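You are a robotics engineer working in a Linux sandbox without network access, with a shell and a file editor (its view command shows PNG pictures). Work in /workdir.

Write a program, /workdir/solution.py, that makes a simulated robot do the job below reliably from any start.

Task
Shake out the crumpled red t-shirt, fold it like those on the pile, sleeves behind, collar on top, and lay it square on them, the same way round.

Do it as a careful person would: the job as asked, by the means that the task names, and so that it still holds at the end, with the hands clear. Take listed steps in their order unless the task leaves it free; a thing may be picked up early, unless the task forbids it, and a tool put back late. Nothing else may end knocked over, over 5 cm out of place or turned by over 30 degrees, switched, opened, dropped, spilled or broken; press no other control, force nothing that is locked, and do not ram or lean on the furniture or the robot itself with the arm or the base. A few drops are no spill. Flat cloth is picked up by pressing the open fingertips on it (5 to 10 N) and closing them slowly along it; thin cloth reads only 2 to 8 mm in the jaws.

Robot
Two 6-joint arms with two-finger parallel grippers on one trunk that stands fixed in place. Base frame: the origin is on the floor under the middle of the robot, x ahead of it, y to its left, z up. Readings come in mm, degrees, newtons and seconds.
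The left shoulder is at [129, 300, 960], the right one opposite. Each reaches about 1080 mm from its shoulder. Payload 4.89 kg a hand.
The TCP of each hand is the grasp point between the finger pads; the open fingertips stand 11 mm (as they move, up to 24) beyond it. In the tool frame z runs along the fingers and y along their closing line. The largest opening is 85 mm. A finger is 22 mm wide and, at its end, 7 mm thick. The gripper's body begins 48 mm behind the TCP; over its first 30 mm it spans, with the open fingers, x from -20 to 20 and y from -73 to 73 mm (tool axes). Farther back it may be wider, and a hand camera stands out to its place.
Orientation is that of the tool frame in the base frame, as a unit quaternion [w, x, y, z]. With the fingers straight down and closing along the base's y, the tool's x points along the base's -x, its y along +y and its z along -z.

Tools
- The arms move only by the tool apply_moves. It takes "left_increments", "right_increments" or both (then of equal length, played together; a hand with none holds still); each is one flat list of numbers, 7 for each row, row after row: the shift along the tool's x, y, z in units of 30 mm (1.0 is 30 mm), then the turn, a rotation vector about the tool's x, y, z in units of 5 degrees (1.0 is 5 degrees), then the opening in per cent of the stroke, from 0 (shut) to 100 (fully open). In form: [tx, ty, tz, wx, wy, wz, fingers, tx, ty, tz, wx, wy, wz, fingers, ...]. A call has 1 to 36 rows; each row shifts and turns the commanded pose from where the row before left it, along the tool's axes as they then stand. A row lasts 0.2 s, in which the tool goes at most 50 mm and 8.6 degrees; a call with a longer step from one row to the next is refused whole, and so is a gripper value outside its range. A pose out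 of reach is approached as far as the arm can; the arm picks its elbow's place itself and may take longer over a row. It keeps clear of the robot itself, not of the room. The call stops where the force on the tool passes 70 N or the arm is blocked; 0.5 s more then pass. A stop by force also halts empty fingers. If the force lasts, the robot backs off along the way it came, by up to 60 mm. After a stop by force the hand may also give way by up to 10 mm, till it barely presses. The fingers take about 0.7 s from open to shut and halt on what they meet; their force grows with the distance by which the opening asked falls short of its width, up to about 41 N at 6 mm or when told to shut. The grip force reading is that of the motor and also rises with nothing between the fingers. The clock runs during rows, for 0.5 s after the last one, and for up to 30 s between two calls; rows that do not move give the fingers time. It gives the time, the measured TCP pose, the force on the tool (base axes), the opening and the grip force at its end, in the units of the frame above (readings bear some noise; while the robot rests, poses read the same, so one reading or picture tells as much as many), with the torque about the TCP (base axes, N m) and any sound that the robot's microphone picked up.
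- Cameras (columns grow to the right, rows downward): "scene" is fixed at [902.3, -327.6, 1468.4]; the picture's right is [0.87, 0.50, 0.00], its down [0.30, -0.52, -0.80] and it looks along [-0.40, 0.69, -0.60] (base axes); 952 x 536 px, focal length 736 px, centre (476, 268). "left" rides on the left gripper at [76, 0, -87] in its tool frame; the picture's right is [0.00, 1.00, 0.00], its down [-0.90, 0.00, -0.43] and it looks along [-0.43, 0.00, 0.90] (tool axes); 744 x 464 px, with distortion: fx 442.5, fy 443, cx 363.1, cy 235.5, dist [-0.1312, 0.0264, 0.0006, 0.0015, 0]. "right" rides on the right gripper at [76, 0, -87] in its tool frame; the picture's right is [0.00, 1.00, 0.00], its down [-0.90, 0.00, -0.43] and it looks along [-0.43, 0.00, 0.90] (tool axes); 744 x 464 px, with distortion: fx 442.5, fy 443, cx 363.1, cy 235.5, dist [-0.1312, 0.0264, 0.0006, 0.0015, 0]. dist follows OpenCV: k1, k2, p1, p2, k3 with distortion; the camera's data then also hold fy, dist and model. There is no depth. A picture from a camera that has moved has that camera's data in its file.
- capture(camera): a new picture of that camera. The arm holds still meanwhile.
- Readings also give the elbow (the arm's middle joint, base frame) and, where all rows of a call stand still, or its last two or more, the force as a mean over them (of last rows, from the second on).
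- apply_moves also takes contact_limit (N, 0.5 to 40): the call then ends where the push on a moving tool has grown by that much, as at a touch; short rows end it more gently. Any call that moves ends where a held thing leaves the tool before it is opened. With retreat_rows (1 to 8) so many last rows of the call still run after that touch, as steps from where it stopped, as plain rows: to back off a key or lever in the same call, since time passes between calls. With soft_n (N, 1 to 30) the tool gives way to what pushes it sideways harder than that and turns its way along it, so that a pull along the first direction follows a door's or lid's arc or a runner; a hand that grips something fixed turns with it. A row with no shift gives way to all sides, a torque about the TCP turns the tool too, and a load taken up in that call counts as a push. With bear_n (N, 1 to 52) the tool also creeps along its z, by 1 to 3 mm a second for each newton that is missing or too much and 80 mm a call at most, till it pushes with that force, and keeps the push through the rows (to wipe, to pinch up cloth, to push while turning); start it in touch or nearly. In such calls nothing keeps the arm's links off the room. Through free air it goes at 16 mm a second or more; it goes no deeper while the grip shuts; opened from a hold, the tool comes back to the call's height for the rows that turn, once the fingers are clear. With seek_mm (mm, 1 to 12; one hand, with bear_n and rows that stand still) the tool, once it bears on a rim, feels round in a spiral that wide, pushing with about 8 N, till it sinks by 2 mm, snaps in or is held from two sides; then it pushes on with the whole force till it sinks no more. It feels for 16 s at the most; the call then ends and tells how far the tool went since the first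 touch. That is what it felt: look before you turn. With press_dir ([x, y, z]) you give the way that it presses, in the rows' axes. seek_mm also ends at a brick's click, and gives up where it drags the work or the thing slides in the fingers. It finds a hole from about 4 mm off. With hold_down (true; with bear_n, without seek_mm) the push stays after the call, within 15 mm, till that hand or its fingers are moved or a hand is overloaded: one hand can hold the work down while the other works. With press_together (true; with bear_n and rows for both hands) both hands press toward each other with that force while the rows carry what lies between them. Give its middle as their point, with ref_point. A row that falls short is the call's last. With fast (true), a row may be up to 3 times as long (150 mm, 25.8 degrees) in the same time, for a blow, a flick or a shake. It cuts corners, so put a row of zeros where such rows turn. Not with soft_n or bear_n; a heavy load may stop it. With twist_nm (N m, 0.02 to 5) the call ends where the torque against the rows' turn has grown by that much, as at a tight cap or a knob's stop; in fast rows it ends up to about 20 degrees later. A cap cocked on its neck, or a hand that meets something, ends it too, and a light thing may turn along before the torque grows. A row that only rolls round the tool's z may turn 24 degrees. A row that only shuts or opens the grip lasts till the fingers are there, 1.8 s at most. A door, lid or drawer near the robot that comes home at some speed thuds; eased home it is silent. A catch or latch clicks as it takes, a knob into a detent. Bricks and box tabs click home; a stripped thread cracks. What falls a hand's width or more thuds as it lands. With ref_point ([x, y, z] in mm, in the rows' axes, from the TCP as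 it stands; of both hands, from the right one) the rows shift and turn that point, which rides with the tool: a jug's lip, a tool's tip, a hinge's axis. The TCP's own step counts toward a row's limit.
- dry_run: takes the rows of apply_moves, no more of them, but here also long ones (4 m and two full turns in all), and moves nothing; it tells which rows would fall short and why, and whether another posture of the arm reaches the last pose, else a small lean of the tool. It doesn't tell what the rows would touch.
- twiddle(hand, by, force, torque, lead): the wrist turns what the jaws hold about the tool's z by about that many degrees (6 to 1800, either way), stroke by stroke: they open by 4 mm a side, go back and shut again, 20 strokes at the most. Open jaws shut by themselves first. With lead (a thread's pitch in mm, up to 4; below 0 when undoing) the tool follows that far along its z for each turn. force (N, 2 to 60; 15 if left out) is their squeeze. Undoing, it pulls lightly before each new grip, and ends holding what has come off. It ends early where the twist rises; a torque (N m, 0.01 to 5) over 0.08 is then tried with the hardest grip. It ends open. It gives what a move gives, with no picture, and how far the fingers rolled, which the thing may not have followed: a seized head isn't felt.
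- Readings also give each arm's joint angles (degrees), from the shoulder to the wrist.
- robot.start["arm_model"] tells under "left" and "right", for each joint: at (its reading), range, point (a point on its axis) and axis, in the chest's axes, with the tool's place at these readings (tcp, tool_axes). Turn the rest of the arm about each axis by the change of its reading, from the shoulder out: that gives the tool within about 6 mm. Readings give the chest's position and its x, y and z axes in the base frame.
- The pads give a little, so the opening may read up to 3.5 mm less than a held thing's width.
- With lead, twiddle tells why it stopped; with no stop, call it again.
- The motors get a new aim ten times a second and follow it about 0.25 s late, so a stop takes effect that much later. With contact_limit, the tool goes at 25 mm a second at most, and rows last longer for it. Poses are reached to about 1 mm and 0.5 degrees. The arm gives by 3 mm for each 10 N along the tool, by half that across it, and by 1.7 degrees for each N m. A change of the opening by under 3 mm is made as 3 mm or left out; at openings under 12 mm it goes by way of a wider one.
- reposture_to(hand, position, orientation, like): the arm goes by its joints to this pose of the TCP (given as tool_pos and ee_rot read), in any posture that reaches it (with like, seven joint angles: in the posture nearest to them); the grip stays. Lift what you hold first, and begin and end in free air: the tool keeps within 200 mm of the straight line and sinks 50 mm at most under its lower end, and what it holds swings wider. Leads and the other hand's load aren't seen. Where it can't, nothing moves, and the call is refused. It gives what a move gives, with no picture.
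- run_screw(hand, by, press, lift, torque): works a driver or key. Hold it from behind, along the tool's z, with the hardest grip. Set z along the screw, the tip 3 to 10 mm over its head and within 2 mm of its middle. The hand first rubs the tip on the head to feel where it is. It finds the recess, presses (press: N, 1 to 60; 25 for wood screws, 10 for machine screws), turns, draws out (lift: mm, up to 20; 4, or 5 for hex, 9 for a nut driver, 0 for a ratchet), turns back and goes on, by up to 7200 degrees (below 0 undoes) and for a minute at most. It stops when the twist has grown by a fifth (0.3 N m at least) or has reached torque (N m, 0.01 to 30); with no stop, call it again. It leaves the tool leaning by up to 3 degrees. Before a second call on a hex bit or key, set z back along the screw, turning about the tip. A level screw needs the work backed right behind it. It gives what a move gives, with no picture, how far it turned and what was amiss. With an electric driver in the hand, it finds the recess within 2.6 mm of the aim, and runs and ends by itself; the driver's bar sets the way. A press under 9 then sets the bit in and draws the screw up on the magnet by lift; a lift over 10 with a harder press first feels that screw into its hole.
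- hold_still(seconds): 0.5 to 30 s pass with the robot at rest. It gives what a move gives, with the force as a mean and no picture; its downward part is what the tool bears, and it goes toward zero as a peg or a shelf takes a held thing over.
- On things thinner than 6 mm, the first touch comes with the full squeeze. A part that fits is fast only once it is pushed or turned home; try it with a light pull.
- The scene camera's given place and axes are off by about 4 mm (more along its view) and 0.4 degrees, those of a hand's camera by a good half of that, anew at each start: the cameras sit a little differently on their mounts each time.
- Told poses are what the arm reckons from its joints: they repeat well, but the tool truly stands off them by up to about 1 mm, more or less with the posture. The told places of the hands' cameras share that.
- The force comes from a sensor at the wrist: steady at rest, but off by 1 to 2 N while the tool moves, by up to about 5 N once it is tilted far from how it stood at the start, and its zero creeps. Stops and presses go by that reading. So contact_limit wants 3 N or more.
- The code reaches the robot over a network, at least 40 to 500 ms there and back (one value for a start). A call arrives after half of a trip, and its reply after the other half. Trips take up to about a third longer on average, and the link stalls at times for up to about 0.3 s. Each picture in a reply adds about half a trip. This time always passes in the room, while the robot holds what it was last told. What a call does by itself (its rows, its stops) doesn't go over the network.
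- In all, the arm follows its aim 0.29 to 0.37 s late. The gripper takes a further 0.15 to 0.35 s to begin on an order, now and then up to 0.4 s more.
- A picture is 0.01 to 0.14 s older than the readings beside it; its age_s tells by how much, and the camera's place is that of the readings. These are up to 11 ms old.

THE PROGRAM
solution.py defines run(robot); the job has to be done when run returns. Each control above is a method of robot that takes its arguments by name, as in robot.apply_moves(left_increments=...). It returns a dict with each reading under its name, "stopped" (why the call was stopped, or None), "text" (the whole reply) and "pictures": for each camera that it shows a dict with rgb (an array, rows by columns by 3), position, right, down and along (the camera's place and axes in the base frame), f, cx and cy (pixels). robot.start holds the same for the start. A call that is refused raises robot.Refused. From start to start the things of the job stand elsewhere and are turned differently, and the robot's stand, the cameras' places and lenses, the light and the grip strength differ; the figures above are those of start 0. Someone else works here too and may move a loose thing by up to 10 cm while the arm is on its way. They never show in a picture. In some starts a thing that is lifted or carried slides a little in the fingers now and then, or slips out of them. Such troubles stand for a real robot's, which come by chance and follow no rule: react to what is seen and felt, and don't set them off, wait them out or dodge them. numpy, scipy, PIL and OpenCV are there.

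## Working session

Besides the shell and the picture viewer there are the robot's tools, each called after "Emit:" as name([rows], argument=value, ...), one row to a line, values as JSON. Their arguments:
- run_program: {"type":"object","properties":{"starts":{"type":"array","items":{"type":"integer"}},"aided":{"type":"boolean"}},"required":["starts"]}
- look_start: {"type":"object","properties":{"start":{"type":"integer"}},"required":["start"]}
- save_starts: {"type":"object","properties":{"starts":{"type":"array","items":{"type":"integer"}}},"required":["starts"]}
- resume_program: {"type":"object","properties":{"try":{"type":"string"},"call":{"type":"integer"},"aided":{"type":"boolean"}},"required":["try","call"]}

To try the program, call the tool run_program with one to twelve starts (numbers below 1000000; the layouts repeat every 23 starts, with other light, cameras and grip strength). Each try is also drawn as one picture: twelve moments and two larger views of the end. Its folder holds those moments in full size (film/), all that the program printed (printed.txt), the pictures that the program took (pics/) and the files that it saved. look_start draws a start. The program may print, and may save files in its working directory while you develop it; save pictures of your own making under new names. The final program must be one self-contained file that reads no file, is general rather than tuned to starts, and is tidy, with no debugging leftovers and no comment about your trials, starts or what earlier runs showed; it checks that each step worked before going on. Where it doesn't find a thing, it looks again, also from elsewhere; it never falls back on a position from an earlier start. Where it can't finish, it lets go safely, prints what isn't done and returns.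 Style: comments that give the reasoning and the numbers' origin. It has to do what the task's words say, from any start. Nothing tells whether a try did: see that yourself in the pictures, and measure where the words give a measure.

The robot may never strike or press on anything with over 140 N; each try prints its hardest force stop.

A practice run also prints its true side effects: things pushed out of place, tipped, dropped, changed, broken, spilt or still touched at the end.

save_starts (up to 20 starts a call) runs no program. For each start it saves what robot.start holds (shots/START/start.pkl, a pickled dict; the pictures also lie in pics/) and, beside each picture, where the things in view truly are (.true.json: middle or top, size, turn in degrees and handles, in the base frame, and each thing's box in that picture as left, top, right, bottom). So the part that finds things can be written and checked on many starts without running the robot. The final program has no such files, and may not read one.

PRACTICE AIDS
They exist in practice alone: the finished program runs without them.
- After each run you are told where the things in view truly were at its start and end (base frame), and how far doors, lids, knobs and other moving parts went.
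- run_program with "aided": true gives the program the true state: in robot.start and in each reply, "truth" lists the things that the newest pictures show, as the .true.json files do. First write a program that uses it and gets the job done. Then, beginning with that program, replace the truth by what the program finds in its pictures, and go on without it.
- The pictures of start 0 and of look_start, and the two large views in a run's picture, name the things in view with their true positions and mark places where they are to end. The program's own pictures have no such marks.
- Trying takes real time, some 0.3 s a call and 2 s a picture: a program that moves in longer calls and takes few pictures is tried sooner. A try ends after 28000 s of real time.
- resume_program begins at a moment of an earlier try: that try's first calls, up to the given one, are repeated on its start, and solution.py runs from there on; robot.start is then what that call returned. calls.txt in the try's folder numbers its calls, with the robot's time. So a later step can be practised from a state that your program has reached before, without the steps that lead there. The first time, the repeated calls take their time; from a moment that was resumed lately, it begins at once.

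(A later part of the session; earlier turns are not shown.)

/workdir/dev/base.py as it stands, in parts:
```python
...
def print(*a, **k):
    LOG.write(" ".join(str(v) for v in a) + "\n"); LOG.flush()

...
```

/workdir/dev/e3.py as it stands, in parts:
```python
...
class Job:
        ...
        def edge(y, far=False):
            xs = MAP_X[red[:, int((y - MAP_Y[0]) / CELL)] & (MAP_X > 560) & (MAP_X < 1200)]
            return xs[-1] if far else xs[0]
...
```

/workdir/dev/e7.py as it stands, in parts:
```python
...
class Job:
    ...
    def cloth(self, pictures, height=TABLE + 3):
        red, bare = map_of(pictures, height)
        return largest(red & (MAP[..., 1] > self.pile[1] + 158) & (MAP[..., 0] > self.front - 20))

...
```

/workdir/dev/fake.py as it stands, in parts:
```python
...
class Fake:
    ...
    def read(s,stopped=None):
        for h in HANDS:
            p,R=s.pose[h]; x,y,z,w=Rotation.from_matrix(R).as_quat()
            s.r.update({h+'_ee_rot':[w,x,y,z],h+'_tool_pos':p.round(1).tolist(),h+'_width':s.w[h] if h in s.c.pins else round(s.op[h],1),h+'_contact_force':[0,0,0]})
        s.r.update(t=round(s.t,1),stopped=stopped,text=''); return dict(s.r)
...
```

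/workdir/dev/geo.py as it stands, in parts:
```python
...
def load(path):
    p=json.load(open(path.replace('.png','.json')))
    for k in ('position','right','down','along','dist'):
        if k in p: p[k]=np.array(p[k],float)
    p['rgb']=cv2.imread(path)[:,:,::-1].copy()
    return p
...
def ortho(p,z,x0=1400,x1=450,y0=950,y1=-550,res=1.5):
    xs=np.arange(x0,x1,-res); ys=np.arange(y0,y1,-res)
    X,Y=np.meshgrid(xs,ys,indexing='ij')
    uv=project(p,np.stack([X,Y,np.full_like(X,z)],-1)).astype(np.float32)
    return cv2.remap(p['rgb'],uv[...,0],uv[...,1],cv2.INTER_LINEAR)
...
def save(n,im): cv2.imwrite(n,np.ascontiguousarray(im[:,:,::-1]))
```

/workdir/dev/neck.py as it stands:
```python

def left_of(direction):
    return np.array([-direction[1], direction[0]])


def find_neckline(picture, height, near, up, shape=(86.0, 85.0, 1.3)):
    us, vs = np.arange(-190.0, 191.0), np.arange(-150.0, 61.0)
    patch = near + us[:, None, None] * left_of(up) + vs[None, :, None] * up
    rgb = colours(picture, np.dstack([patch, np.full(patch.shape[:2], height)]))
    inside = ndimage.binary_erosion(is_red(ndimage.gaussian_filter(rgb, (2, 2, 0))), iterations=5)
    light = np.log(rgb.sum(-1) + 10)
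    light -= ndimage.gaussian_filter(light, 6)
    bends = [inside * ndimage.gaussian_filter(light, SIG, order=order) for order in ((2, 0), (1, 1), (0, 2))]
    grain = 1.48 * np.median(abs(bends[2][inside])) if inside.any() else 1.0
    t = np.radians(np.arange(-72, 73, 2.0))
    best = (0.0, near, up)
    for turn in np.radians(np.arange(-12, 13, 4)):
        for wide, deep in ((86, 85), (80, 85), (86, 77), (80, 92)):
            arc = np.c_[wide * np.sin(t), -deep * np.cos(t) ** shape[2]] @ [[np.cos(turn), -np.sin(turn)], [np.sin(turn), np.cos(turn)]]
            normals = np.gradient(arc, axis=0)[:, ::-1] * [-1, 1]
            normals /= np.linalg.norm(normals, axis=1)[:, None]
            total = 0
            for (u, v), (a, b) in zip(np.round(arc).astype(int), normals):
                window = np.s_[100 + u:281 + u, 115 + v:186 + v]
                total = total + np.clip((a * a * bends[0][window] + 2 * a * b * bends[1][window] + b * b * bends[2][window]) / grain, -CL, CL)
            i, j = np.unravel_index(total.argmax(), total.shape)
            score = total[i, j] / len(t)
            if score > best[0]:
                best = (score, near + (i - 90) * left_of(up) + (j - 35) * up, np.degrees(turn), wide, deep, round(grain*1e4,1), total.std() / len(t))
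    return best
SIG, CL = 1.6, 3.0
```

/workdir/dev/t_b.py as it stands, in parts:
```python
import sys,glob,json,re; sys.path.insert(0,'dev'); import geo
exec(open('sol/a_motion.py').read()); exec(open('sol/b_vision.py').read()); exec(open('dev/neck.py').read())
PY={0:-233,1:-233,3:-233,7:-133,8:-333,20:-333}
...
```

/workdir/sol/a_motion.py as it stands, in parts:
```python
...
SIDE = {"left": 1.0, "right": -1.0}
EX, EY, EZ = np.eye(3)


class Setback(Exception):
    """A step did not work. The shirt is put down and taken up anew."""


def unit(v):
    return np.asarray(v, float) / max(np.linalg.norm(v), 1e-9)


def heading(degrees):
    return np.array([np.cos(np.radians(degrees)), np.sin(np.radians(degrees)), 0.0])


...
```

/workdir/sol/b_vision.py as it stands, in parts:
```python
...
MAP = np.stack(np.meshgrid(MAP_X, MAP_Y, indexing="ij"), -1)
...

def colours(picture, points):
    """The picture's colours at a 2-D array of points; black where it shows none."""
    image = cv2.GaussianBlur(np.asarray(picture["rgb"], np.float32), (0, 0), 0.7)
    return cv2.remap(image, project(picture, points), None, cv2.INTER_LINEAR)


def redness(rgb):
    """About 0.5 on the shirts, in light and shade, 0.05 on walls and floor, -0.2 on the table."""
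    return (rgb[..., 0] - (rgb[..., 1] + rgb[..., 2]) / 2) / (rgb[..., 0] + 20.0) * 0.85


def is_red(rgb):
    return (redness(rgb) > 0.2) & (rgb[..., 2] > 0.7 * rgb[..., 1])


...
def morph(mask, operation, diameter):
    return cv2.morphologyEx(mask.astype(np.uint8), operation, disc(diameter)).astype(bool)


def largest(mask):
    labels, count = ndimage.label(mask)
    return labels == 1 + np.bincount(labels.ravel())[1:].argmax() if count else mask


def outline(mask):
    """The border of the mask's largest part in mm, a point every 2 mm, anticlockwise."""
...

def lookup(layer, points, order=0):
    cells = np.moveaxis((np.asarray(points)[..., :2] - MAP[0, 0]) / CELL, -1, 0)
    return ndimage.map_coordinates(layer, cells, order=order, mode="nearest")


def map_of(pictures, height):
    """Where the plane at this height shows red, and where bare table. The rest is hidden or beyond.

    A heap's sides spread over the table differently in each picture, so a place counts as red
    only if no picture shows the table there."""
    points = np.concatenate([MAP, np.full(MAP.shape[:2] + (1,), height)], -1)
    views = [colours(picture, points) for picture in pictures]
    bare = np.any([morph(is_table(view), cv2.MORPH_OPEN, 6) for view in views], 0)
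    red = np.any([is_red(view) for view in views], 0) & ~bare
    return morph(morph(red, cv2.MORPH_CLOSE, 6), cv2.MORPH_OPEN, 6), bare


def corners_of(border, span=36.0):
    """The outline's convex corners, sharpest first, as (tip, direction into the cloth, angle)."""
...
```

View /workdir/out/a.png

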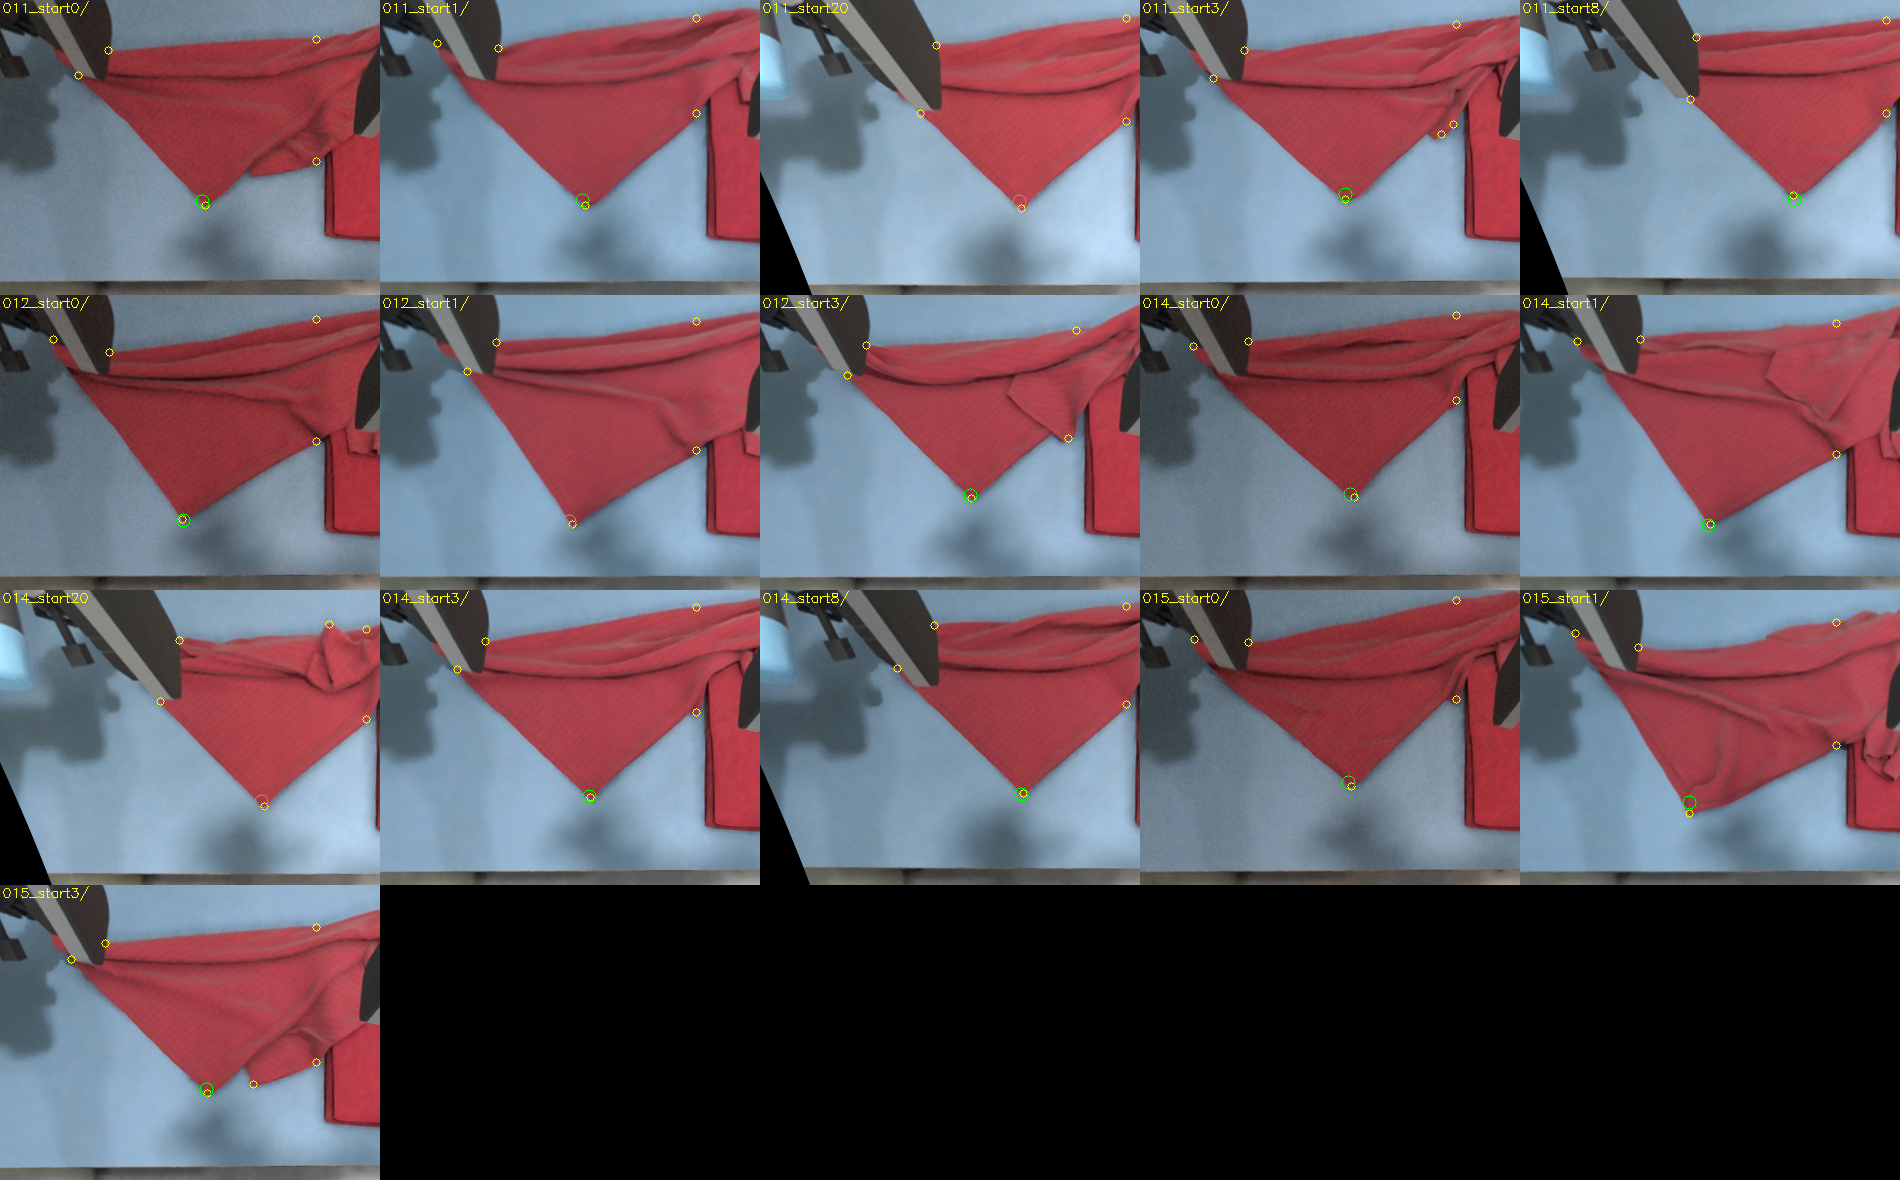

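```bash
cd /workdir; cp sol/b_vision.py dev/b_vision_old.py; python3 - <<'EOF'
s=open('sol/b_vision.py').read()
s=s.replace('''def colours(picture, points):
    """The picture's colours at a 2-D array of points; black where it shows none."""
    image = cv2.GaussianBlur(np.asarray(picture["rgb"], np.float32), (0, 0), 0.7)
    return''','''def colours(picture, places, height):
    """The picture's colours at a 2-D array of places at this height; black where it shows none."""
    image = cv2.GaussianBlur(np.asarray(picture["rgb"], np.float32), (0, 0), 0.7)
    points = np.dstack([places, np.full(places.shape[:2], height)])
    return''')
s=s.replace('''    points = np.concatenate([MAP, np.full(MAP.shape[:2] + (1,), height)], -1)
    views = [colours(picture, points) for picture in pictures]''','''    views = [colours(picture, MAP, height) for picture in pictures]''')
s=s.replace('''def lookup(layer, points, order=0):''','''def lookup(layer, points):''').replace("order=order, mode","order=0, mode")
s=s.rstrip()+'''


def left_of(direction):
    return np.array([-direction[1], direction[0]])


def local(points, origin, up):
    """Points as (along up, to its left) from origin."""
    return (points - origin) @ np.array([up, left_of(up)]).T


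def grid(origin, up, across, along):
    return origin + across[:, None, None] * left_of(up) + along[None, :, None] * up


def fit_line(points, way):
    """A point of the line, its direction (about as way) and how far the points stray from it."""
    vx, vy, x, y = cv2.fitLine(points.astype(np.float32), cv2.DIST_HUBER, 2.0, 0.01, 0.01).ravel().astype(float)
    direction = np.array([vx, vy]) * np.copysign(1, np.dot([vx, vy], way))
    return np.array([x, y]), direction, np.percentile(abs((points - [x, y]) @ left_of(direction)), 90)


def crossing(mask, origin, direction):
    """Where the line through origin enters and leaves the mask, as two points."""
    run = np.arange(-700.0, 700.0)
    inside = run[largest(lookup(mask, origin + np.outer(run, direction)))]
    return origin + np.outer(inside[[0, -1]] if len(inside) else [0, 0], direction)


def crossings(mask, origin, direction, offsets):
    """The entries and the exits of lines that run so far to the left of that one."""
    return np.stack([crossing(mask, origin + offset * left_of(direction), direction) for offset in offsets], 1)


def roughness(pictures, tip, inward):
    """How fast the brightness changes just inside a corner, in per mille for each mm.

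    A hem corner that lies flat is evenly lit (under 5); a fold is round and so is shaded (over 8)."""
    first, second = (unit(inward + side * 0.9 * left_of(inward)) for side in (1, -1))
    steps = np.arange(5.0, 37.0)
    wedge = tip + steps[:, None, None] * first + steps[None, :, None] * second
    slopes = []
    for picture in pictures:
        rgb = colours(picture, wedge, TABLE + 3)
        if is_red(rgb).mean() > 0.8:
            light = ndimage.gaussian_filter(np.log(rgb[..., 0] + 10), 2.5, mode="nearest")
            slopes.append(1000 * np.hypot(*np.gradient(light)).mean())
    return np.mean(slopes) if slopes else np.inf


def find_neckline(picture, height, near, up):
    """Looks for the seam of the front neckband within 90 mm across and 35 mm along of near.

    Returns its score and the middle of the collar's far edge. The score is the mean depth of the
    dark line in units of the picture's grain: over 2 on a front, about 1 on a back or plain cloth."""
    rgb = colours(picture, grid(near, up, np.arange(-190.0, 191.0), np.arange(-150.0, 61.0)), height)
    inside = ndimage.binary_erosion(is_red(ndimage.gaussian_filter(rgb, (2, 2, 0))), iterations=5)
    if inside.sum() < 5000:
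        return 0.0, near
    light = np.log(rgb.sum(-1) + 10)
    light -= ndimage.gaussian_filter(light, 6)
    bends = np.array([inside * ndimage.gaussian_filter(light, 1.6, order=o) for o in ((2, 0), (1, 1), (0, 2))])
    bends /= max(1.48 * np.median(abs(bends[2][inside])), 3e-4)
    sweep = np.radians(np.arange(-72, 73, 2.0))
    best = 0.0, near
    for turn in np.arange(-12, 13, 4):
        # Half width and depth of the arc: on the flat shirt, and drawn together by wrinkles.
        for wide, deep in ((86, 85), (80, 85), (86, 77), (80, 92)):
            arc = local(np.c_[wide * np.sin(sweep), -deep * np.cos(sweep) ** 1.3], 0, heading(turn)[:2])
            scores = 0
            for (u, v), tangent in zip(np.round(arc).astype(int), np.gradient(arc, axis=0)):
                a, b = left_of(unit(tangent))
                depth = np.tensordot([a * a, 2 * a * b, b * b], bends[:, 100 + u:281 + u, 115 + v:186 + v], 1)
                scores = scores + np.clip(depth, -3, 3) / len(arc)
            i, j = np.unravel_index(scores.argmax(), scores.shape)
            if scores[i, j] > best[0]:
                best = scores[i, j], near + (i - 90) * left_of(up) + (j - 35) * up
    return best


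def find_pile(picture):
    """The middle of the pile and the way its collars point, or None.

    The pile is the red thing farthest to the right. It is measured from its right and its near
    edge, because the loose shirt may touch it on the left."""
    red = morph(map_of([picture], PILE_TOP)[0] & (MAP[..., 0] > 560), cv2.MORPH_OPEN, 100)
    if not red.any():
        return None
    body = MAP[red & (MAP[..., 1] < MAP[red][:, 1].min() + 200)]
    point, up, stray = fit_line(crossings(red, body.mean(0), EY[:2], range(-100, 101, 10))[0], EX[:2])
    near, far = np.median(crossings(red, point, up, range(70, 200, 10)), 1)
    # The near side of the pile shows too, which adds 10 mm.
    middle = near + (10 + PILE_LENGTH / 2) * up + (PILE_WIDTH / 2 - 130) * left_of(up)
    score, _ = find_neckline(picture, PILE_TOP, far, up)
    fits = stray < 8 and abs(np.linalg.norm(far - near) - PILE_LENGTH) < 30 and score > NECKLINE_SCORE
    return (middle, up) if fits else None
'''
open('sol/b_vision.py','w').write(s)
s=open('sol/a_motion.py').read()
s=s.replace('''EX, EY, EZ = np.eye(3)
''','''EX, EY, EZ = np.eye(3)

# Heights and sizes in mm, measured in the pictures and by touch.
TABLE, PILE_TOP = 740.0, 779.0
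PILE_WIDTH, PILE_LENGTH = 272.0, 344.0  # the length runs from the fold to the collar's tips
SHIRT_WIDTH, SHIRT_LENGTH = 450.0, 672.0
SLEEVE_REACH = 357.0  # from the shirt's middle to the end of a sleeve
NECKLINE_SCORE = 1.55  # see find_neckline
''')
open('sol/a_motion.py','w').write(s)
EOF
cat > dev/t_heap.py <<'EOF'
import sys,glob,json,time; sys.path.insert(0,'dev'); import geo
exec(open('sol/a_motion.py').read()); exec(open('sol/b_vision.py').read())
for r in sorted(glob.glob('runs/014_*')+glob.glob('runs/007_*')+glob.glob('runs/015_*')):
    i=int(r.split('start')[1])
    P=[geo.load(f'{r}/pics/{c}.png') for c in ('002_left','003_right')]
    sh=[t for c in ('left','right','scene') for t in json.load(open(f'shots/{i}/pics/000_{c}.true.json'))['things'] if t['name']=='red t-shirt'][0]
    c=np.array(sh['centre'][:2]); A=np.array(sh['own_corners'][0][:2]); t=time.time()
    pile=find_pile(P[1]); t=time.time()-t
    near=np.linalg.norm(MAP-c,axis=-1)<260
    m=largest(map_of(P,743)[0]&near); b=outline(m)
    inw0=np.degrees(np.arctan2(*(c-A)[::-1]))+51
    cs=sorted([(roughness(P,tip,inw),ang,np.linalg.norm(tip-A)<22,tip,inw) for tip,inw,ang in corners_of(b)],key=lambda c:c[0])
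    a=[c for c in cs if c[2]][0]
    print(r[5:],'pile',pile and (pile[0].round(),round(np.degrees(np.arctan2(*pile[1][::-1])),1)),f'{t:.1f}s',' | '.join(f"{'A' if c[2] else ''} {c[0]:.1f} {c[1]:.0f}" for c in cs[:4]),'  truth in corner frame',local(A,a[3],a[4]).round(),round((np.degrees(np.arctan2(*a[4][::-1]))-inw0+180)%360-180))
EOF
python3 dev/t_heap.py
```

```text
007_start1 pile None 0.2s A 4.2 112 |  6.8 127 |  7.6 141 |  10.7 114   truth in corner frame [ 5. -7.] -20
007_start12 pile (array([ 833., -233.]), np.float64(0.0)) 0.2s  6.8 146 |  7.1 118 | A 8.7 110 |  11.2 118   truth in corner frame [ 5. -4.] -23
007_start20 pile None 0.2s A 4.8 111 |  5.0 140 |  6.5 115 |  9.8 118   truth in corner frame [ 5. -5.] -22
007_start3 pile (array([ 840., -231.]), np.float64(0.1)) 0.2s A 6.5 109 |  6.6 119 |  6.6 145 |  14.5 144   truth in corner frame [ 5. -6.] -20
007_start5 pile None 0.2s A 4.5 110 |  8.3 126 |  8.8 141 |  9.9 117   truth in corner frame [ 6. -6.] -21
007_start7 pile None 0.2s A 5.5 119 |  9.9 145 |  11.0 146 |  11.8 129   truth in corner frame [ 5. -0.] -22
007_start8 pile None 0.2s A 4.3 108 |  6.3 122 |  7.8 138 |  9.0 112   truth in corner frame [11. -1.] -19
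007_start9 pile (array([ 840., -237.]), np.float64(0.3)) 0.2s A 5.1 113 |  6.4 122 |  6.9 139 |  10.6 114   truth in corner frame [ 6. -6.] -22
014_start0 pile None 0.2s A 3.9 109 |  7.1 124 |  8.3 138 |  10.6 113   truth in corner frame [ 5. -2.] -19
014_start1 pile None 0.2s A 4.0 111 |  6.6 127 |  7.8 141 |  11.0 113   truth in corner frame [ 5. -6.] -19
014_start20 pile None 0.2s  4.9 142 | A 5.0 111 |  6.3 115 |  10.5 116   truth in corner frame [ 4. -6.] -21
014_start3 pile (array([ 841., -231.]), np.float64(0.0)) 0.2s A 5.7 108 |  6.3 144 |  6.3 119 |  14.3 145   truth in corner frame [ 5. -7.] -21
014_start7 pile (array([ 843., -131.]), np.float64(-0.2)) 0.2s A 5.2 115 |  12.3 145 |  12.6 129 |  13.6 142   truth in corner frame [ 4. -2.] -23
014_start8 pile None 0.2s A 4.1 108 |  6.6 123 |  7.3 138 |  9.0 113   truth in corner frame [11. -2.] -20
015_start0 pile None 0.2s A 3.8 109 |  7.2 123 |  8.8 138 |  10.7 114   truth in corner frame [ 5. -0.] -18
015_start1 pile None 0.2s A 4.1 110 |  6.6 127 |  8.0 141 |  10.5 113   truth in corner frame [ 5. -5.] -18
015_start3 pile (array([ 841., -231.]), np.float64(0.1)) 0.2s A 5.7 109 |  6.3 145 |  6.4 118 |  14.1 120   truth in corner frame [ 5. -6.] -20
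```

```bash
cd /workdir; cat > dev/t_heap2.py <<'EOF'
import sys,glob,json,time; sys.path.insert(0,'dev'); import geo
exec(open('sol/a_motion.py').read()); exec(open('sol/b_vision.py').read())
ims=[]
for r in ['runs/007_start12','runs/014_start20','runs/014_start3','runs/014_start7']:
    i=int(r.split('start')[1])
    P=[geo.load(f'{r}/pics/{c}.png') for c in ('002_left','003_right')]
    sh=[t for c in ('left','right','scene') for t in json.load(open(f'shots/{i}/pics/000_{c}.true.json'))['things'] if t['name']=='red t-shirt'][0]
    c=np.array(sh['centre'][:2]); A=np.array(sh['own_corners'][0][:2])
    m=largest(map_of(P,743)[0]&(np.linalg.norm(MAP-c,axis=-1)<260)); b=outline(m)
    px=lambda q:(int((c[1]+200-q[1])*1.15),int((c[0]+200-q[0])*1.15))
    for p in P:
        im=np.ascontiguousarray(np.clip(geo.ortho(p,743,c[0]+200,c[0]-200,c[1]+200,c[1]-200,1/1.15)*1.3,0,255).astype(np.uint8))
        for q in b[::3]: im[min(px(q)[1],459),min(px(q)[0],459)]=(255,255,0)
        for tip,inw,ang in corners_of(b):
            cv2.line(im,px(tip),px(tip-15*inw),(255,255,255)); cv2.putText(im,f'{roughness([p],tip,inw):.1f}/{ang:.0f}',px(tip-25*inw),0,.45,(0,0,0),1)
        cv2.circle(im,px(A),3,(0,255,0)); ims.append(im[:460,:460])
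geo.save('out/a.png',np.vstack([np.hstack(ims[0::2]),np.hstack(ims[1::2])]))
EOF
python3 dev/t_heap2.py
```

```text
(no output)
```

View /workdir/out/a.png

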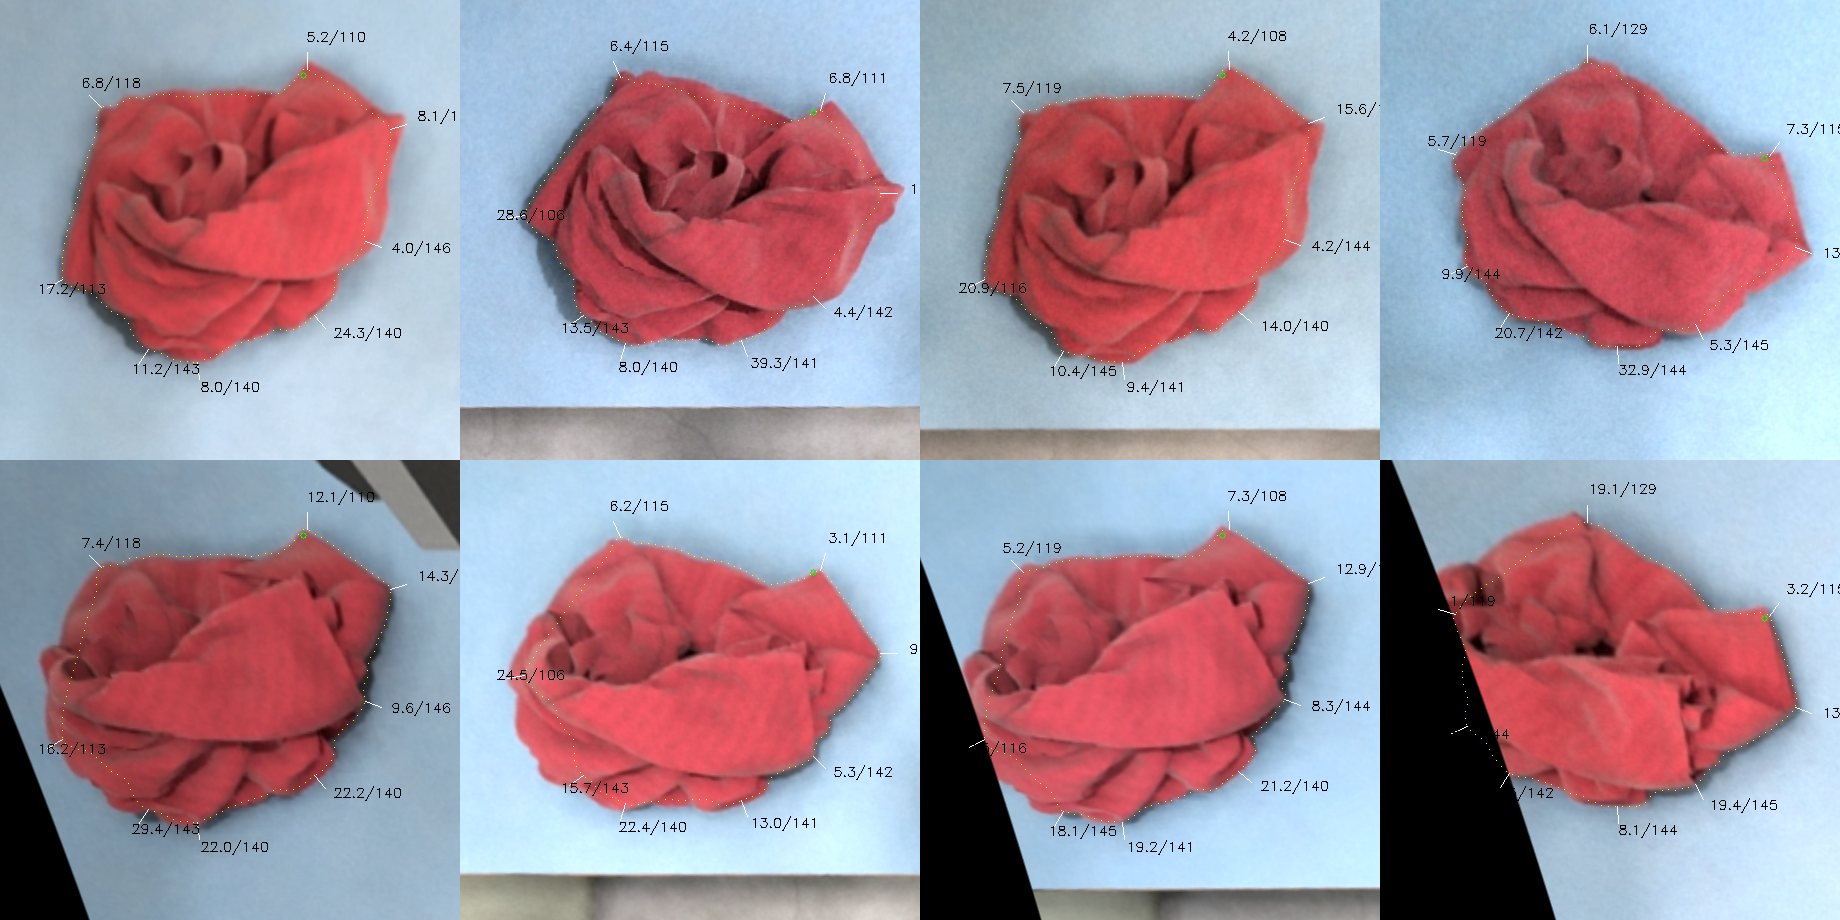

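```bash
cd /workdir; cat > dev/t_heap3.py <<'EOF'
import sys,glob,json,time; sys.path.insert(0,'dev'); import geo
exec(open('sol/a_motion.py').read()); exec(open('sol/b_vision.py').read())
def wedge_fit(picture, tip, inward):
    """per-view fit on a fine grid"""
    s=np.arange(-70.,70.5,1.0); G=grid(tip,inward,s,s); rgb=colours(picture,G,743)
    r=ndimage.gaussian_filter(redness(rgb),0.8); red=r>(np.percentile(r,90)+np.percentile(r,10))/2
    seen=rgb.sum(-1)>0
    def cost(p):
        q=local(G[::1,::1],p[:2],heading(p[2])[:2]); d=np.hypot(q[...,0],q[...,1])
        h=np.radians(np.clip(p[3],84,104))/2
        inside=np.clip(q[...,0]*np.sin(h)-abs(q[...,1])*np.cos(h)+.5,0,1)
        return (abs(inside-red)*np.clip(R-d,0,1)).sum()/(2*R)
    x0=np.r_[tip-3*inward,np.degrees(np.arctan2(*inward[::-1])),97]
    f=optimize.minimize(cost,x0,method='Nelder-Mead',options=dict(initial_simplex=x0+5*np.eye(5,4),xatol=.3,fatol=.01))
    t,i=f.x[:2],heading(f.x[2])[:2]
    return f.fun,t,i,np.clip(f.x[3],84,104),roughness([picture],t,i)
R=float(sys.argv[1])
for r in sorted(glob.glob('runs/014_*')+[f'runs/007_start{i}' for i in (5,9,12)]):
    i=int(r.split('start')[1])
    P=[geo.load(f'{r}/pics/{c}.png') for c in ('002_left','003_right')]
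    sh=[t for c in ('left','right','scene') for t in json.load(open(f'shots/{i}/pics/000_{c}.true.json'))['things'] if t['name']=='red t-shirt'][0]
    c=np.array(sh['centre'][:2]); A=np.array(sh['own_corners'][0][:2])
    m=largest(map_of(P,743)[0]&(np.linalg.norm(MAP-c,axis=-1)<260)); b=outline(m); print(r)
    for tip,inw,ang in corners_of(b):
        if ang>135: continue
        F=[wedge_fit(p,tip,inw) for p in P]
        print('  ','A' if np.linalg.norm(tip-A)<22 else ' ',f'{ang:.0f} misfit',np.round([f[0] for f in F],2),'apart',np.linalg.norm(F[0][1]-F[1][1]).round(),'turn',np.degrees(np.arccos(F[0][2]@F[1][2])).round(),'ang',np.round([f[3] for f in F]),'rough',np.round([f[4] for f in F],1),local(A,(F[0][1]+F[1][1])/2,unit(F[0][2]+F[1][2])).round() if np.linalg.norm(tip-A)<22 else '')
EOF
python3 dev/t_heap3.py 42
```

```text
runs/007_start12
   A 110 misfit [0.55 0.91] apart 8.0 turn 6.0 ang [102. 104.] rough [ 3.9 10.8] [10. -5.]
     113 misfit [0.57 4.23] apart 23.0 turn 5.0 ang [104. 104.] rough [16.4  8.6] 
     118 misfit [1.67 2.22] apart 8.0 turn 15.0 ang [104. 104.] rough [7.4 7.5] 
     118 misfit [0.76 0.82] apart 12.0 turn 4.0 ang [101. 104.] rough [ 6.9 14.7] 
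runs/007_start5
   A 110 misfit [0.47 0.82] apart 7.0 turn 4.0 ang [101.  98.] rough [4.7 3.1] [12. -6.]
     115 misfit [0.79 5.34] apart 26.0 turn 13.0 ang [104. 104.] rough [16.7 20. ] 
     117 misfit [0.6  0.72] apart 10.0 turn 0.0 ang [103. 104.] rough [ 6.7 13. ] 
     126 misfit [1.61 2.47] apart 18.0 turn 7.0 ang [104. 104.] rough [8.1 7.3] 
runs/007_start9
   A 113 misfit [0.48 0.62] apart 2.0 turn 1.0 ang [104. 104.] rough [4.8 4.2] [ 9. -5.]
     114 misfit [0.58 0.84] apart 4.0 turn 1.0 ang [104. 104.] rough [ 8.8 11.8] 
     117 misfit [0.76 2.75] apart 36.0 turn 9.0 ang [104. 104.] rough [12.9  6.1] 
     122 misfit [1.67 2.3 ] apart 10.0 turn 9.0 ang [104. 104.] rough [7.7 6.4] 
runs/014_start0
   A 109 misfit [0.5  0.46] apart 3.0 turn 2.0 ang [102. 104.] rough [3.7 3.3] [ 8. -2.]
     113 misfit [0.47 0.72] apart 5.0 turn 2.0 ang [104. 104.] rough [ 8.8 11.7] 
     124 misfit [1.4  2.43] apart 4.0 turn 10.0 ang [104. 104.] rough [7.8 7.6] 
     127 misfit [0.88 1.  ] apart 48.0 turn 31.0 ang [104. 104.] rough [13.9 23.3] 
runs/014_start1
   A 111 misfit [0.43 0.37] apart 3.0 turn 1.0 ang [103. 104.] rough [4.5 2.7] [ 9. -7.]
     113 misfit [0.46 0.61] apart 7.0 turn 1.0 ang [104. 104.] rough [ 7.9 12.2] 
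     120 misfit [0.92 5.25] apart 20.0 turn 12.0 ang [104. 104.] rough [12.3 22.6] 
     127 misfit [1.5  2.47] apart 10.0 turn 7.0 ang [104. 104.] rough [7.8 6.4] 
runs/014_start20
     106 misfit [0.61 2.73] apart 22.0 turn 15.0 ang [ 99. 104.] rough [27.4 14.5] 
   A 111 misfit [0.49 0.45] apart 13.0 turn 3.0 ang [101. 104.] rough [4.1 3.1] [ 10. -10.]
     115 misfit [1.37 2.21] apart 6.0 turn 18.0 ang [104. 104.] rough [8.6 6.1] 
     116 misfit [1.29 0.61] apart 17.0 turn 6.0 ang [104. 104.] rough [ 8.7 10.1] 
runs/014_start3
   A 108 misfit [0.45 0.58] apart 6.0 turn 4.0 ang [101. 104.] rough [3.7 4.5] [ 9. -4.]
     116 misfit [0.63 2.97] apart 27.0 turn 5.0 ang [104. 104.] rough [19.5 17.4] 
     119 misfit [0.53 0.73] apart 12.0 turn 1.0 ang [104. 104.] rough [11.  13.3] 
     119 misfit [1.32 2.31] apart 12.0 turn 14.0 ang [104. 104.] rough [8. 7.] 
runs/014_start7
   A 115 misfit [0.46 0.38] apart 15.0 turn 2.0 ang [104. 104.] rough [4.7 3.7] [11. -2.]
     119 misfit [0.56 0.76] apart 14.0 turn 2.0 ang [104. 104.] rough [12.7 12.9] 
     119 misfit [1.41 0.53] apart 39.0 turn 13.0 ang [104.  84.] rough [ 6.3 38.5] 
     129 misfit [1.62 2.54] apart 24.0 turn 5.0 ang [104. 104.] rough [7.5 7. ] 
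runs/014_start8
   A 108 misfit [0.52 0.37] apart 4.0 turn 0.0 ang [103. 103.] rough [4.9 3.2] [13. -3.]
     113 misfit [0.61 0.65] apart 7.0 turn 1.0 ang [104. 104.] rough [ 6.1 11. ] 
     119 misfit [0.87 3.42] apart 41.0 turn 33.0 ang [104. 104.] rough [15.9 16.5] 
     123 misfit [1.62 2.29] apart 6.0 turn 8.0 ang [104. 104.] rough [7.8 6.6] 
```

```bash
cd /workdir; cat > dev/t_pile.py <<'EOF'
import sys,glob,json,time; sys.path.insert(0,'dev'); import geo
exec(open('sol/a_motion.py').read()); exec(open('sol/b_vision.py').read())
for f in sorted(glob.glob('runs/007_*/pics/003_right.png')+glob.glob('runs/014_start0/pics/003_right.png')):
    picture=geo.load(f)
    red = morph(map_of([picture], PILE_TOP)[0] & (MAP[..., 0] > 560), cv2.MORPH_OPEN, 100)
    body = MAP[red & (MAP[..., 1] < MAP[red][:, 1].min() + 200)]
    point, up, stray = fit_line(crossings(red, body.mean(0), EY[:2], range(-100, 101, 10))[0], EX[:2])
    near, far = np.median(crossings(red, point, up, range(70, 200, 10)), 1)
    print(f[5:16],point.round(),up.round(3),round(stray,1),near.round(),far.round(),find_neckline(picture, PILE_TOP, far, up),ndimage.label(red)[1])
EOF
python3 dev/t_pile.py
```

```text
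007_start1/ [ 821. -152.] [ 0.216 -0.976] 49.0 [942. -98.] [ 995. -338.] (np.float64(0.9576832431699183), array([ 904.11127648, -341.94410598])) 2
007_start12 [ 803. -369.] [1. 0.] 1.8 [ 651. -239.] [ 996. -239.] (np.float64(2.78081968092008), array([1006.0241527 , -229.00697375])) 2
007_start20 [ 809. -271.] [ 0.219 -0.976] 67.7 [ 925. -194.] [ 982. -448.] (np.float64(0.9174144996033006), array([ 894.59793705, -436.04209538])) 2
007_start3/ [ 832. -367.] [1.    0.002] 2.1 [ 658. -237.] [1003. -236.] (np.float64(2.82975184621502), array([1012.66453404, -226.42461949])) 2
007_start5/ [ 859. -200.] [ 0.219 -0.976] 58.9 [ 980. -146.] [1037. -399.] (np.float64(0.8422557847410417), array([ 972.36724985, -407.94163688])) 2
007_start7/ [835. -57.] [ 0.179 -0.984] 117.6 [955.   6.] [1001. -241.] (np.float64(0.79364225667775), array([ 908.75266123, -239.20297587])) 2
007_start8/ [ 827. -251.] [ 0.162 -0.987] 108.6 [ 949. -195.] [ 991. -446.] (np.float64(0.8179703222433172), array([ 900.05923161, -436.68150884])) 2
007_start9/ [ 813. -373.] [1.    0.004] 1.7 [ 658. -244.] [1003. -242.] (np.float64(2.2021068363864673), array([1012.69498228, -232.97457022])) 2
014_start0/ [ 825. -147.] [ 0.16  -0.987] 108.2 [948. -96.] [ 989. -347.] (np.float64(0.8540348838056575), array([ 928.52118772, -361.37322384])) 2
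```

```bash
cd /workdir; cat dev/pinches.py; for b in 012 014 015; do python3 dev/pinches.py $b; done; grep -h "^{" runs/014*/log.txt | cut -c1-150
```

```text
import re,glob,sys,numpy as np
rows=[]
for f in sorted(sum([glob.glob(f'runs/{b}_*/log.txt') for b in sys.argv[1:]],[])):
    L=open(f).read().split('\n'); last=None; pend=[]
    for l in L:
        m=re.match(r'\[(\d+) t=([\d.]+).*?\] (\S*) L \[(.*?)\] ([\d.]+) \[(.*?)\] R \[(.*?)\] ([\d.]+) \[(.*?)\]',l)
        if l.startswith('   pinch'):
            q=re.match(r'   pinch (\w+) \[(.*?)\] z \[(.*?)\] x \[(.*?)\]',l); pend.append(q.groups())
        if m:
            g=m.groups(); st={'left':g[3:6],'right':g[6:9]}
            for h,p,z,x in pend:
                P,w,F=st[h]; P0,w0,F0=last[1][h]
                print(f[5:-8].ljust(12),g[0].rjust(3),h[0],'tilt',z.split(',')[2].rjust(4),'z',P.split(',')[2],'op',w0,'w',w.rjust(4),'dF',int(F.split(',')[2])-int(F0.split(',')[2]),'dt',round(float(g[1])-last[0],1))
            pend=[]; last=(float(g[1]),st)
012_start0     6 l tilt -100 z 769 op 42.5 w  4.3 dF 0 dt 3.4
012_start0    20 r tilt  -98 z 769 op 42.5 w  2.9 dF 2 dt 8.0
012_start0    24 r tilt  -98 z 768 op 49.9 w  4.3 dF 3 dt 6.8
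012_start0    35 r tilt  -99 z 768 op 42.7 w  4.3 dF 2 dt 7.5
012_start1     6 l tilt -100 z 769 op 42.0 w  5.2 dF -1 dt 7.4
012_start1    20 r tilt -100 z 767 op 42.0 w  2.4 dF 2 dt 2.8
012_start1    24 r tilt -100 z 766 op 50.0 w  4.0 dF 4 dt 6.5
012_start1    35 r tilt  -98 z 768 op 42.4 w  4.4 dF 3 dt 7.4
012_start1    49 l tilt -100 z 767 op 52.4 w  4.0 dF 3 dt 3.5
012_start1    49 r tilt -100 z 767 op 52.4 w  4.0 dF 3 dt 3.5
012_start1    63 l tilt -100 z 769 op 60.0 w  5.2 dF 3 dt 3.3
012_start1    63 r tilt  -98 z 770 op 60.4 w  6.8 dF 2 dt 3.3
012_start3     6 l tilt -100 z 769 op 42.4 w  6.8 dF 0 dt 6.9
012_start3    20 r tilt  -98 z 767 op 42.4 w  2.0 dF 2 dt 3.6
012_start3    24 r tilt  -99 z 767 op 50.0 w  4.8 dF 4 dt 6.3
012_start3    35 r tilt -100 z 767 op 42.4 w  5.6 dF 2 dt 6.7
012_start3    49 l tilt  -98 z 768 op 42.4 w  6.0 dF 3 dt 7.5
012_start3    49 r tilt -100 z 767 op 42.4 w  4.4 dF 2 dt 7.5
012_start3    63 l tilt -100 z 769 op 54.4 w  3.6 dF 1 dt 6.3
012_start3    63 r tilt  -99 z 769 op 54.4 w  6.0 dF 1 dt 6.3
014_start0     6 l tilt -100 z 769 op 42.5 w  4.3 dF 1 dt 3.3
014_start0    20 r tilt  -98 z 768 op 50.4 w  3.6 dF 5 dt 6.7
014_start0    35 l tilt -100 z 767 op 42.5 w  3.6 dF 3 dt 4.1
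014_start0    35 r tilt -100 z 769 op 42.5 w  4.3 dF 2 dt 4.1
014_start0    51 r tilt  -99 z 770 op 54.0 w  7.9 dF 4 dt 6.8
014_start0    51 l tilt -100 z 769 op 54.5 w  6.7 dF 4 dt 6.8
014_start1     6 l tilt -100 z 769 op 42.0 w  5.2 dF -2 dt 7.2
014_start1    20 r tilt -100 z 767 op 50.4 w  4.0 dF 4 dt 6.4
014_start1    35 l tilt -100 z 766 op 42.8 w  4.4 dF 4 dt 7.3
014_start1    35 r tilt -100 z 766 op 42.8 w  4.4 dF 2 dt 7.3
014_start1    51 r tilt -100 z 768 op 54.4 w  6.0 dF 5 dt 3.5
014_start1    51 l tilt -100 z 769 op 54.4 w  6.8 dF 7 dt 3.5
014_start20    6 l tilt -100 z 770 op 42.8 w  5.8 dF -2 dt 7.3
014_start20   20 r tilt -100 z 766 op 50.0 w  3.6 dF 4 dt 6.2
014_start20   35 l tilt -100 z 767 op 42.1 w  3.2 dF 4 dt 7.1
014_start20   35 r tilt -100 z 768 op 42.1 w  5.0 dF 2 dt 7.1
014_start20   39 l tilt -100 z 767 op 50.0 w  3.2 dF 4 dt 2.1
014_start3     6 l tilt -100 z 769 op 42.4 w  4.8 dF -1 dt 3.2
014_start3    20 r tilt -100 z 767 op 50.4 w  4.0 dF 4 dt 6.5
014_start3    33 l tilt -100 z 767 op 42.4 w  5.2 dF 2 dt 7.6
014_start3    33 r tilt -100 z 767 op 41.6 w  4.0 dF 1 dt 7.6
014_start3    49 r tilt  -98 z 770 op 46.0 w  3.6 dF 5 dt 3.4
014_start3    49 l tilt -100 z 773 op 46.4 w  4.8 dF 4 dt 3.4
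014_start3    53 r tilt  -99 z 769 op 54.4 w  6.0 dF 8 dt 2.5
014_start7     6 l tilt -100 z 770 op 41.6 w  4.4 dF -1 dt 3.3
014_start7    20 r tilt  -94 z 768 op 50.4 w  5.5 dF 4 dt 7.7
014_start7    35 l tilt -100 z 767 op 41.6 w  4.4 dF 3 dt 3.5
014_start7    35 r tilt -100 z 767 op 42.1 w  4.4 dF 2 dt 3.5
014_start7    51 r tilt  -94 z 770 op 62.3 w  6.0 dF 2 dt 6.6
014_start7    51 l tilt -100 z 770 op 62.3 w  7.1 dF 4 dt 6.6
014_start8     6 l tilt -100 z 770 op 42.4 w  4.3 dF 0 dt 3.0
014_start8    20 r tilt -100 z 766 op 50.0 w  2.4 dF 3 dt 6.4
014_start8    24 r tilt -100 z 766 op 58.3 w  4.1 dF 6 dt 6.6
014_start8    39 l tilt -100 z 767 op 42.4 w  3.2 dF 2 dt 7.6
014_start8    39 r tilt -100 z 766 op 42.1 w  5.7 dF 2 dt 7.6
014_start8    43 l tilt -100 z 767 op 50.0 w  3.5 dF 5 dt 2.6
014_start8    59 r tilt  -94 z 768 op 62.1 w  3.5 dF 6 dt 4.0
014_start8    59 l tilt  -98 z 768 op 62.4 w  5.9 dF 6 dt 4.0
014_start8    63 r tilt  -94 z 769 op 70.7 w  4.1 dF 5 dt 3.8
015_start0     6 l tilt -100 z 769 op 42.5 w  4.3 dF 1 dt 3.8
015_start0    20 r tilt  -98 z 768 op 50.4 w  3.1 dF 3 dt 6.6
015_start0    24 r tilt  -98 z 767 op 58.1 w  3.6 dF 6 dt 3.9
015_start0    41 l tilt -100 z 767 op 48.0 w  5.5 dF 4 dt 8.0
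015_start0    41 r tilt -100 z 768 op 48.5 w  3.1 dF 3 dt 8.0
015_start0    45 r tilt -100 z 767 op 56.4 w  3.6 dF 4 dt 3.9
015_start0    61 r tilt  -94 z 771 op 54.5 w  7.2 dF 4 dt 6.8
015_start0    61 l tilt -100 z 769 op 54.5 w  4.8 dF 3 dt 6.8
015_start1     6 l tilt -100 z 769 op 42.0 w  6.4 dF -1 dt 7.0
015_start1    20 r tilt  -99 z 767 op 50.0 w  3.6 dF 3 dt 6.3
015_start1    37 l tilt -100 z 766 op 48.4 w  5.2 dF 4 dt 8.5
015_start1    37 r tilt -100 z 766 op 48.0 w  4.8 dF 3 dt 8.5
015_start1    52 r tilt  -87 z 770 op 62.4 w  6.8 dF 4 dt 6.4
015_start1    52 l tilt -100 z 769 op 62.4 w  7.2 dF 4 dt 6.4
015_start3     6 l tilt -100 z 768 op 42.4 w  6.0 dF -2 dt 7.5
015_start3    20 r tilt -100 z 767 op 50.4 w  2.8 dF 4 dt 6.3
015_start3    24 r tilt -100 z 767 op 58.4 w  5.2 dF 5 dt 6.3
015_start3    41 l tilt -100 z 767 op 48.4 w  3.6 dF 3 dt 7.9
015_start3    41 r tilt -100 z 767 op 48.4 w  5.2 dF 5 dt 7.9
015_start3    57 r tilt  -94 z 770 op 48.4 w  6.8 dF 5 dt 3.8
015_start3    57 l tilt -100 z 768 op 48.4 w  4.0 dF 5 dt 3.8
015_start3    61 l tilt -100 z 769 op 56.8 w  7.6 dF 7 dt 2.9
{'depth': 660, 'shake': 90, 'bin': 30, 'press': 1.3, 'dab': True, 'hold': 170, 'theta': -90, 'shake2': 60, 'hem': 0, 'drag': 50, 'hop': 54, 'thick': 4
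{'depth': 660, 'shake': 90, 'bin': 30, 'press': 1.3, 'dab': True, 'hold': 170, 'theta': -90, 'shake2': 60, 'hem': 0, 'drag': 90, 'hop': 54, 'thick': 4
{'depth': 660, 'shake': 90, 'bin': 30, 'press': 1.3, 'dab': True, 'hold': 190, 'theta': -90, 'shake2': 0, 'hem': 0, 'drag': 50, 'hop': 54, 'thick': 4.
{'depth': 660, 'shake': 90, 'bin': 30, 'press': 1.3, 'dab': False, 'hold': 140, 'theta': -90, 'shake2': 100, 'hem': 0, 'drag': 50, 'hop': 46, 'thick':
{'depth': 660, 'shake': 90, 'bin': 30, 'press': 1.3, 'dab': True, 'hold': 150, 'theta': -90, 'shake2': 60, 'hem': 0, 'drag': 50, 'hop': 62, 'thick': 4
{'depth': 660, 'shake': 90, 'bin': 30, 'press': 1.3, 'dab': True, 'hold': 150, 'theta': -90, 'shake2': 30, 'hem': 0, 'drag': 50, 'hop': 62, 'thick': 4
```

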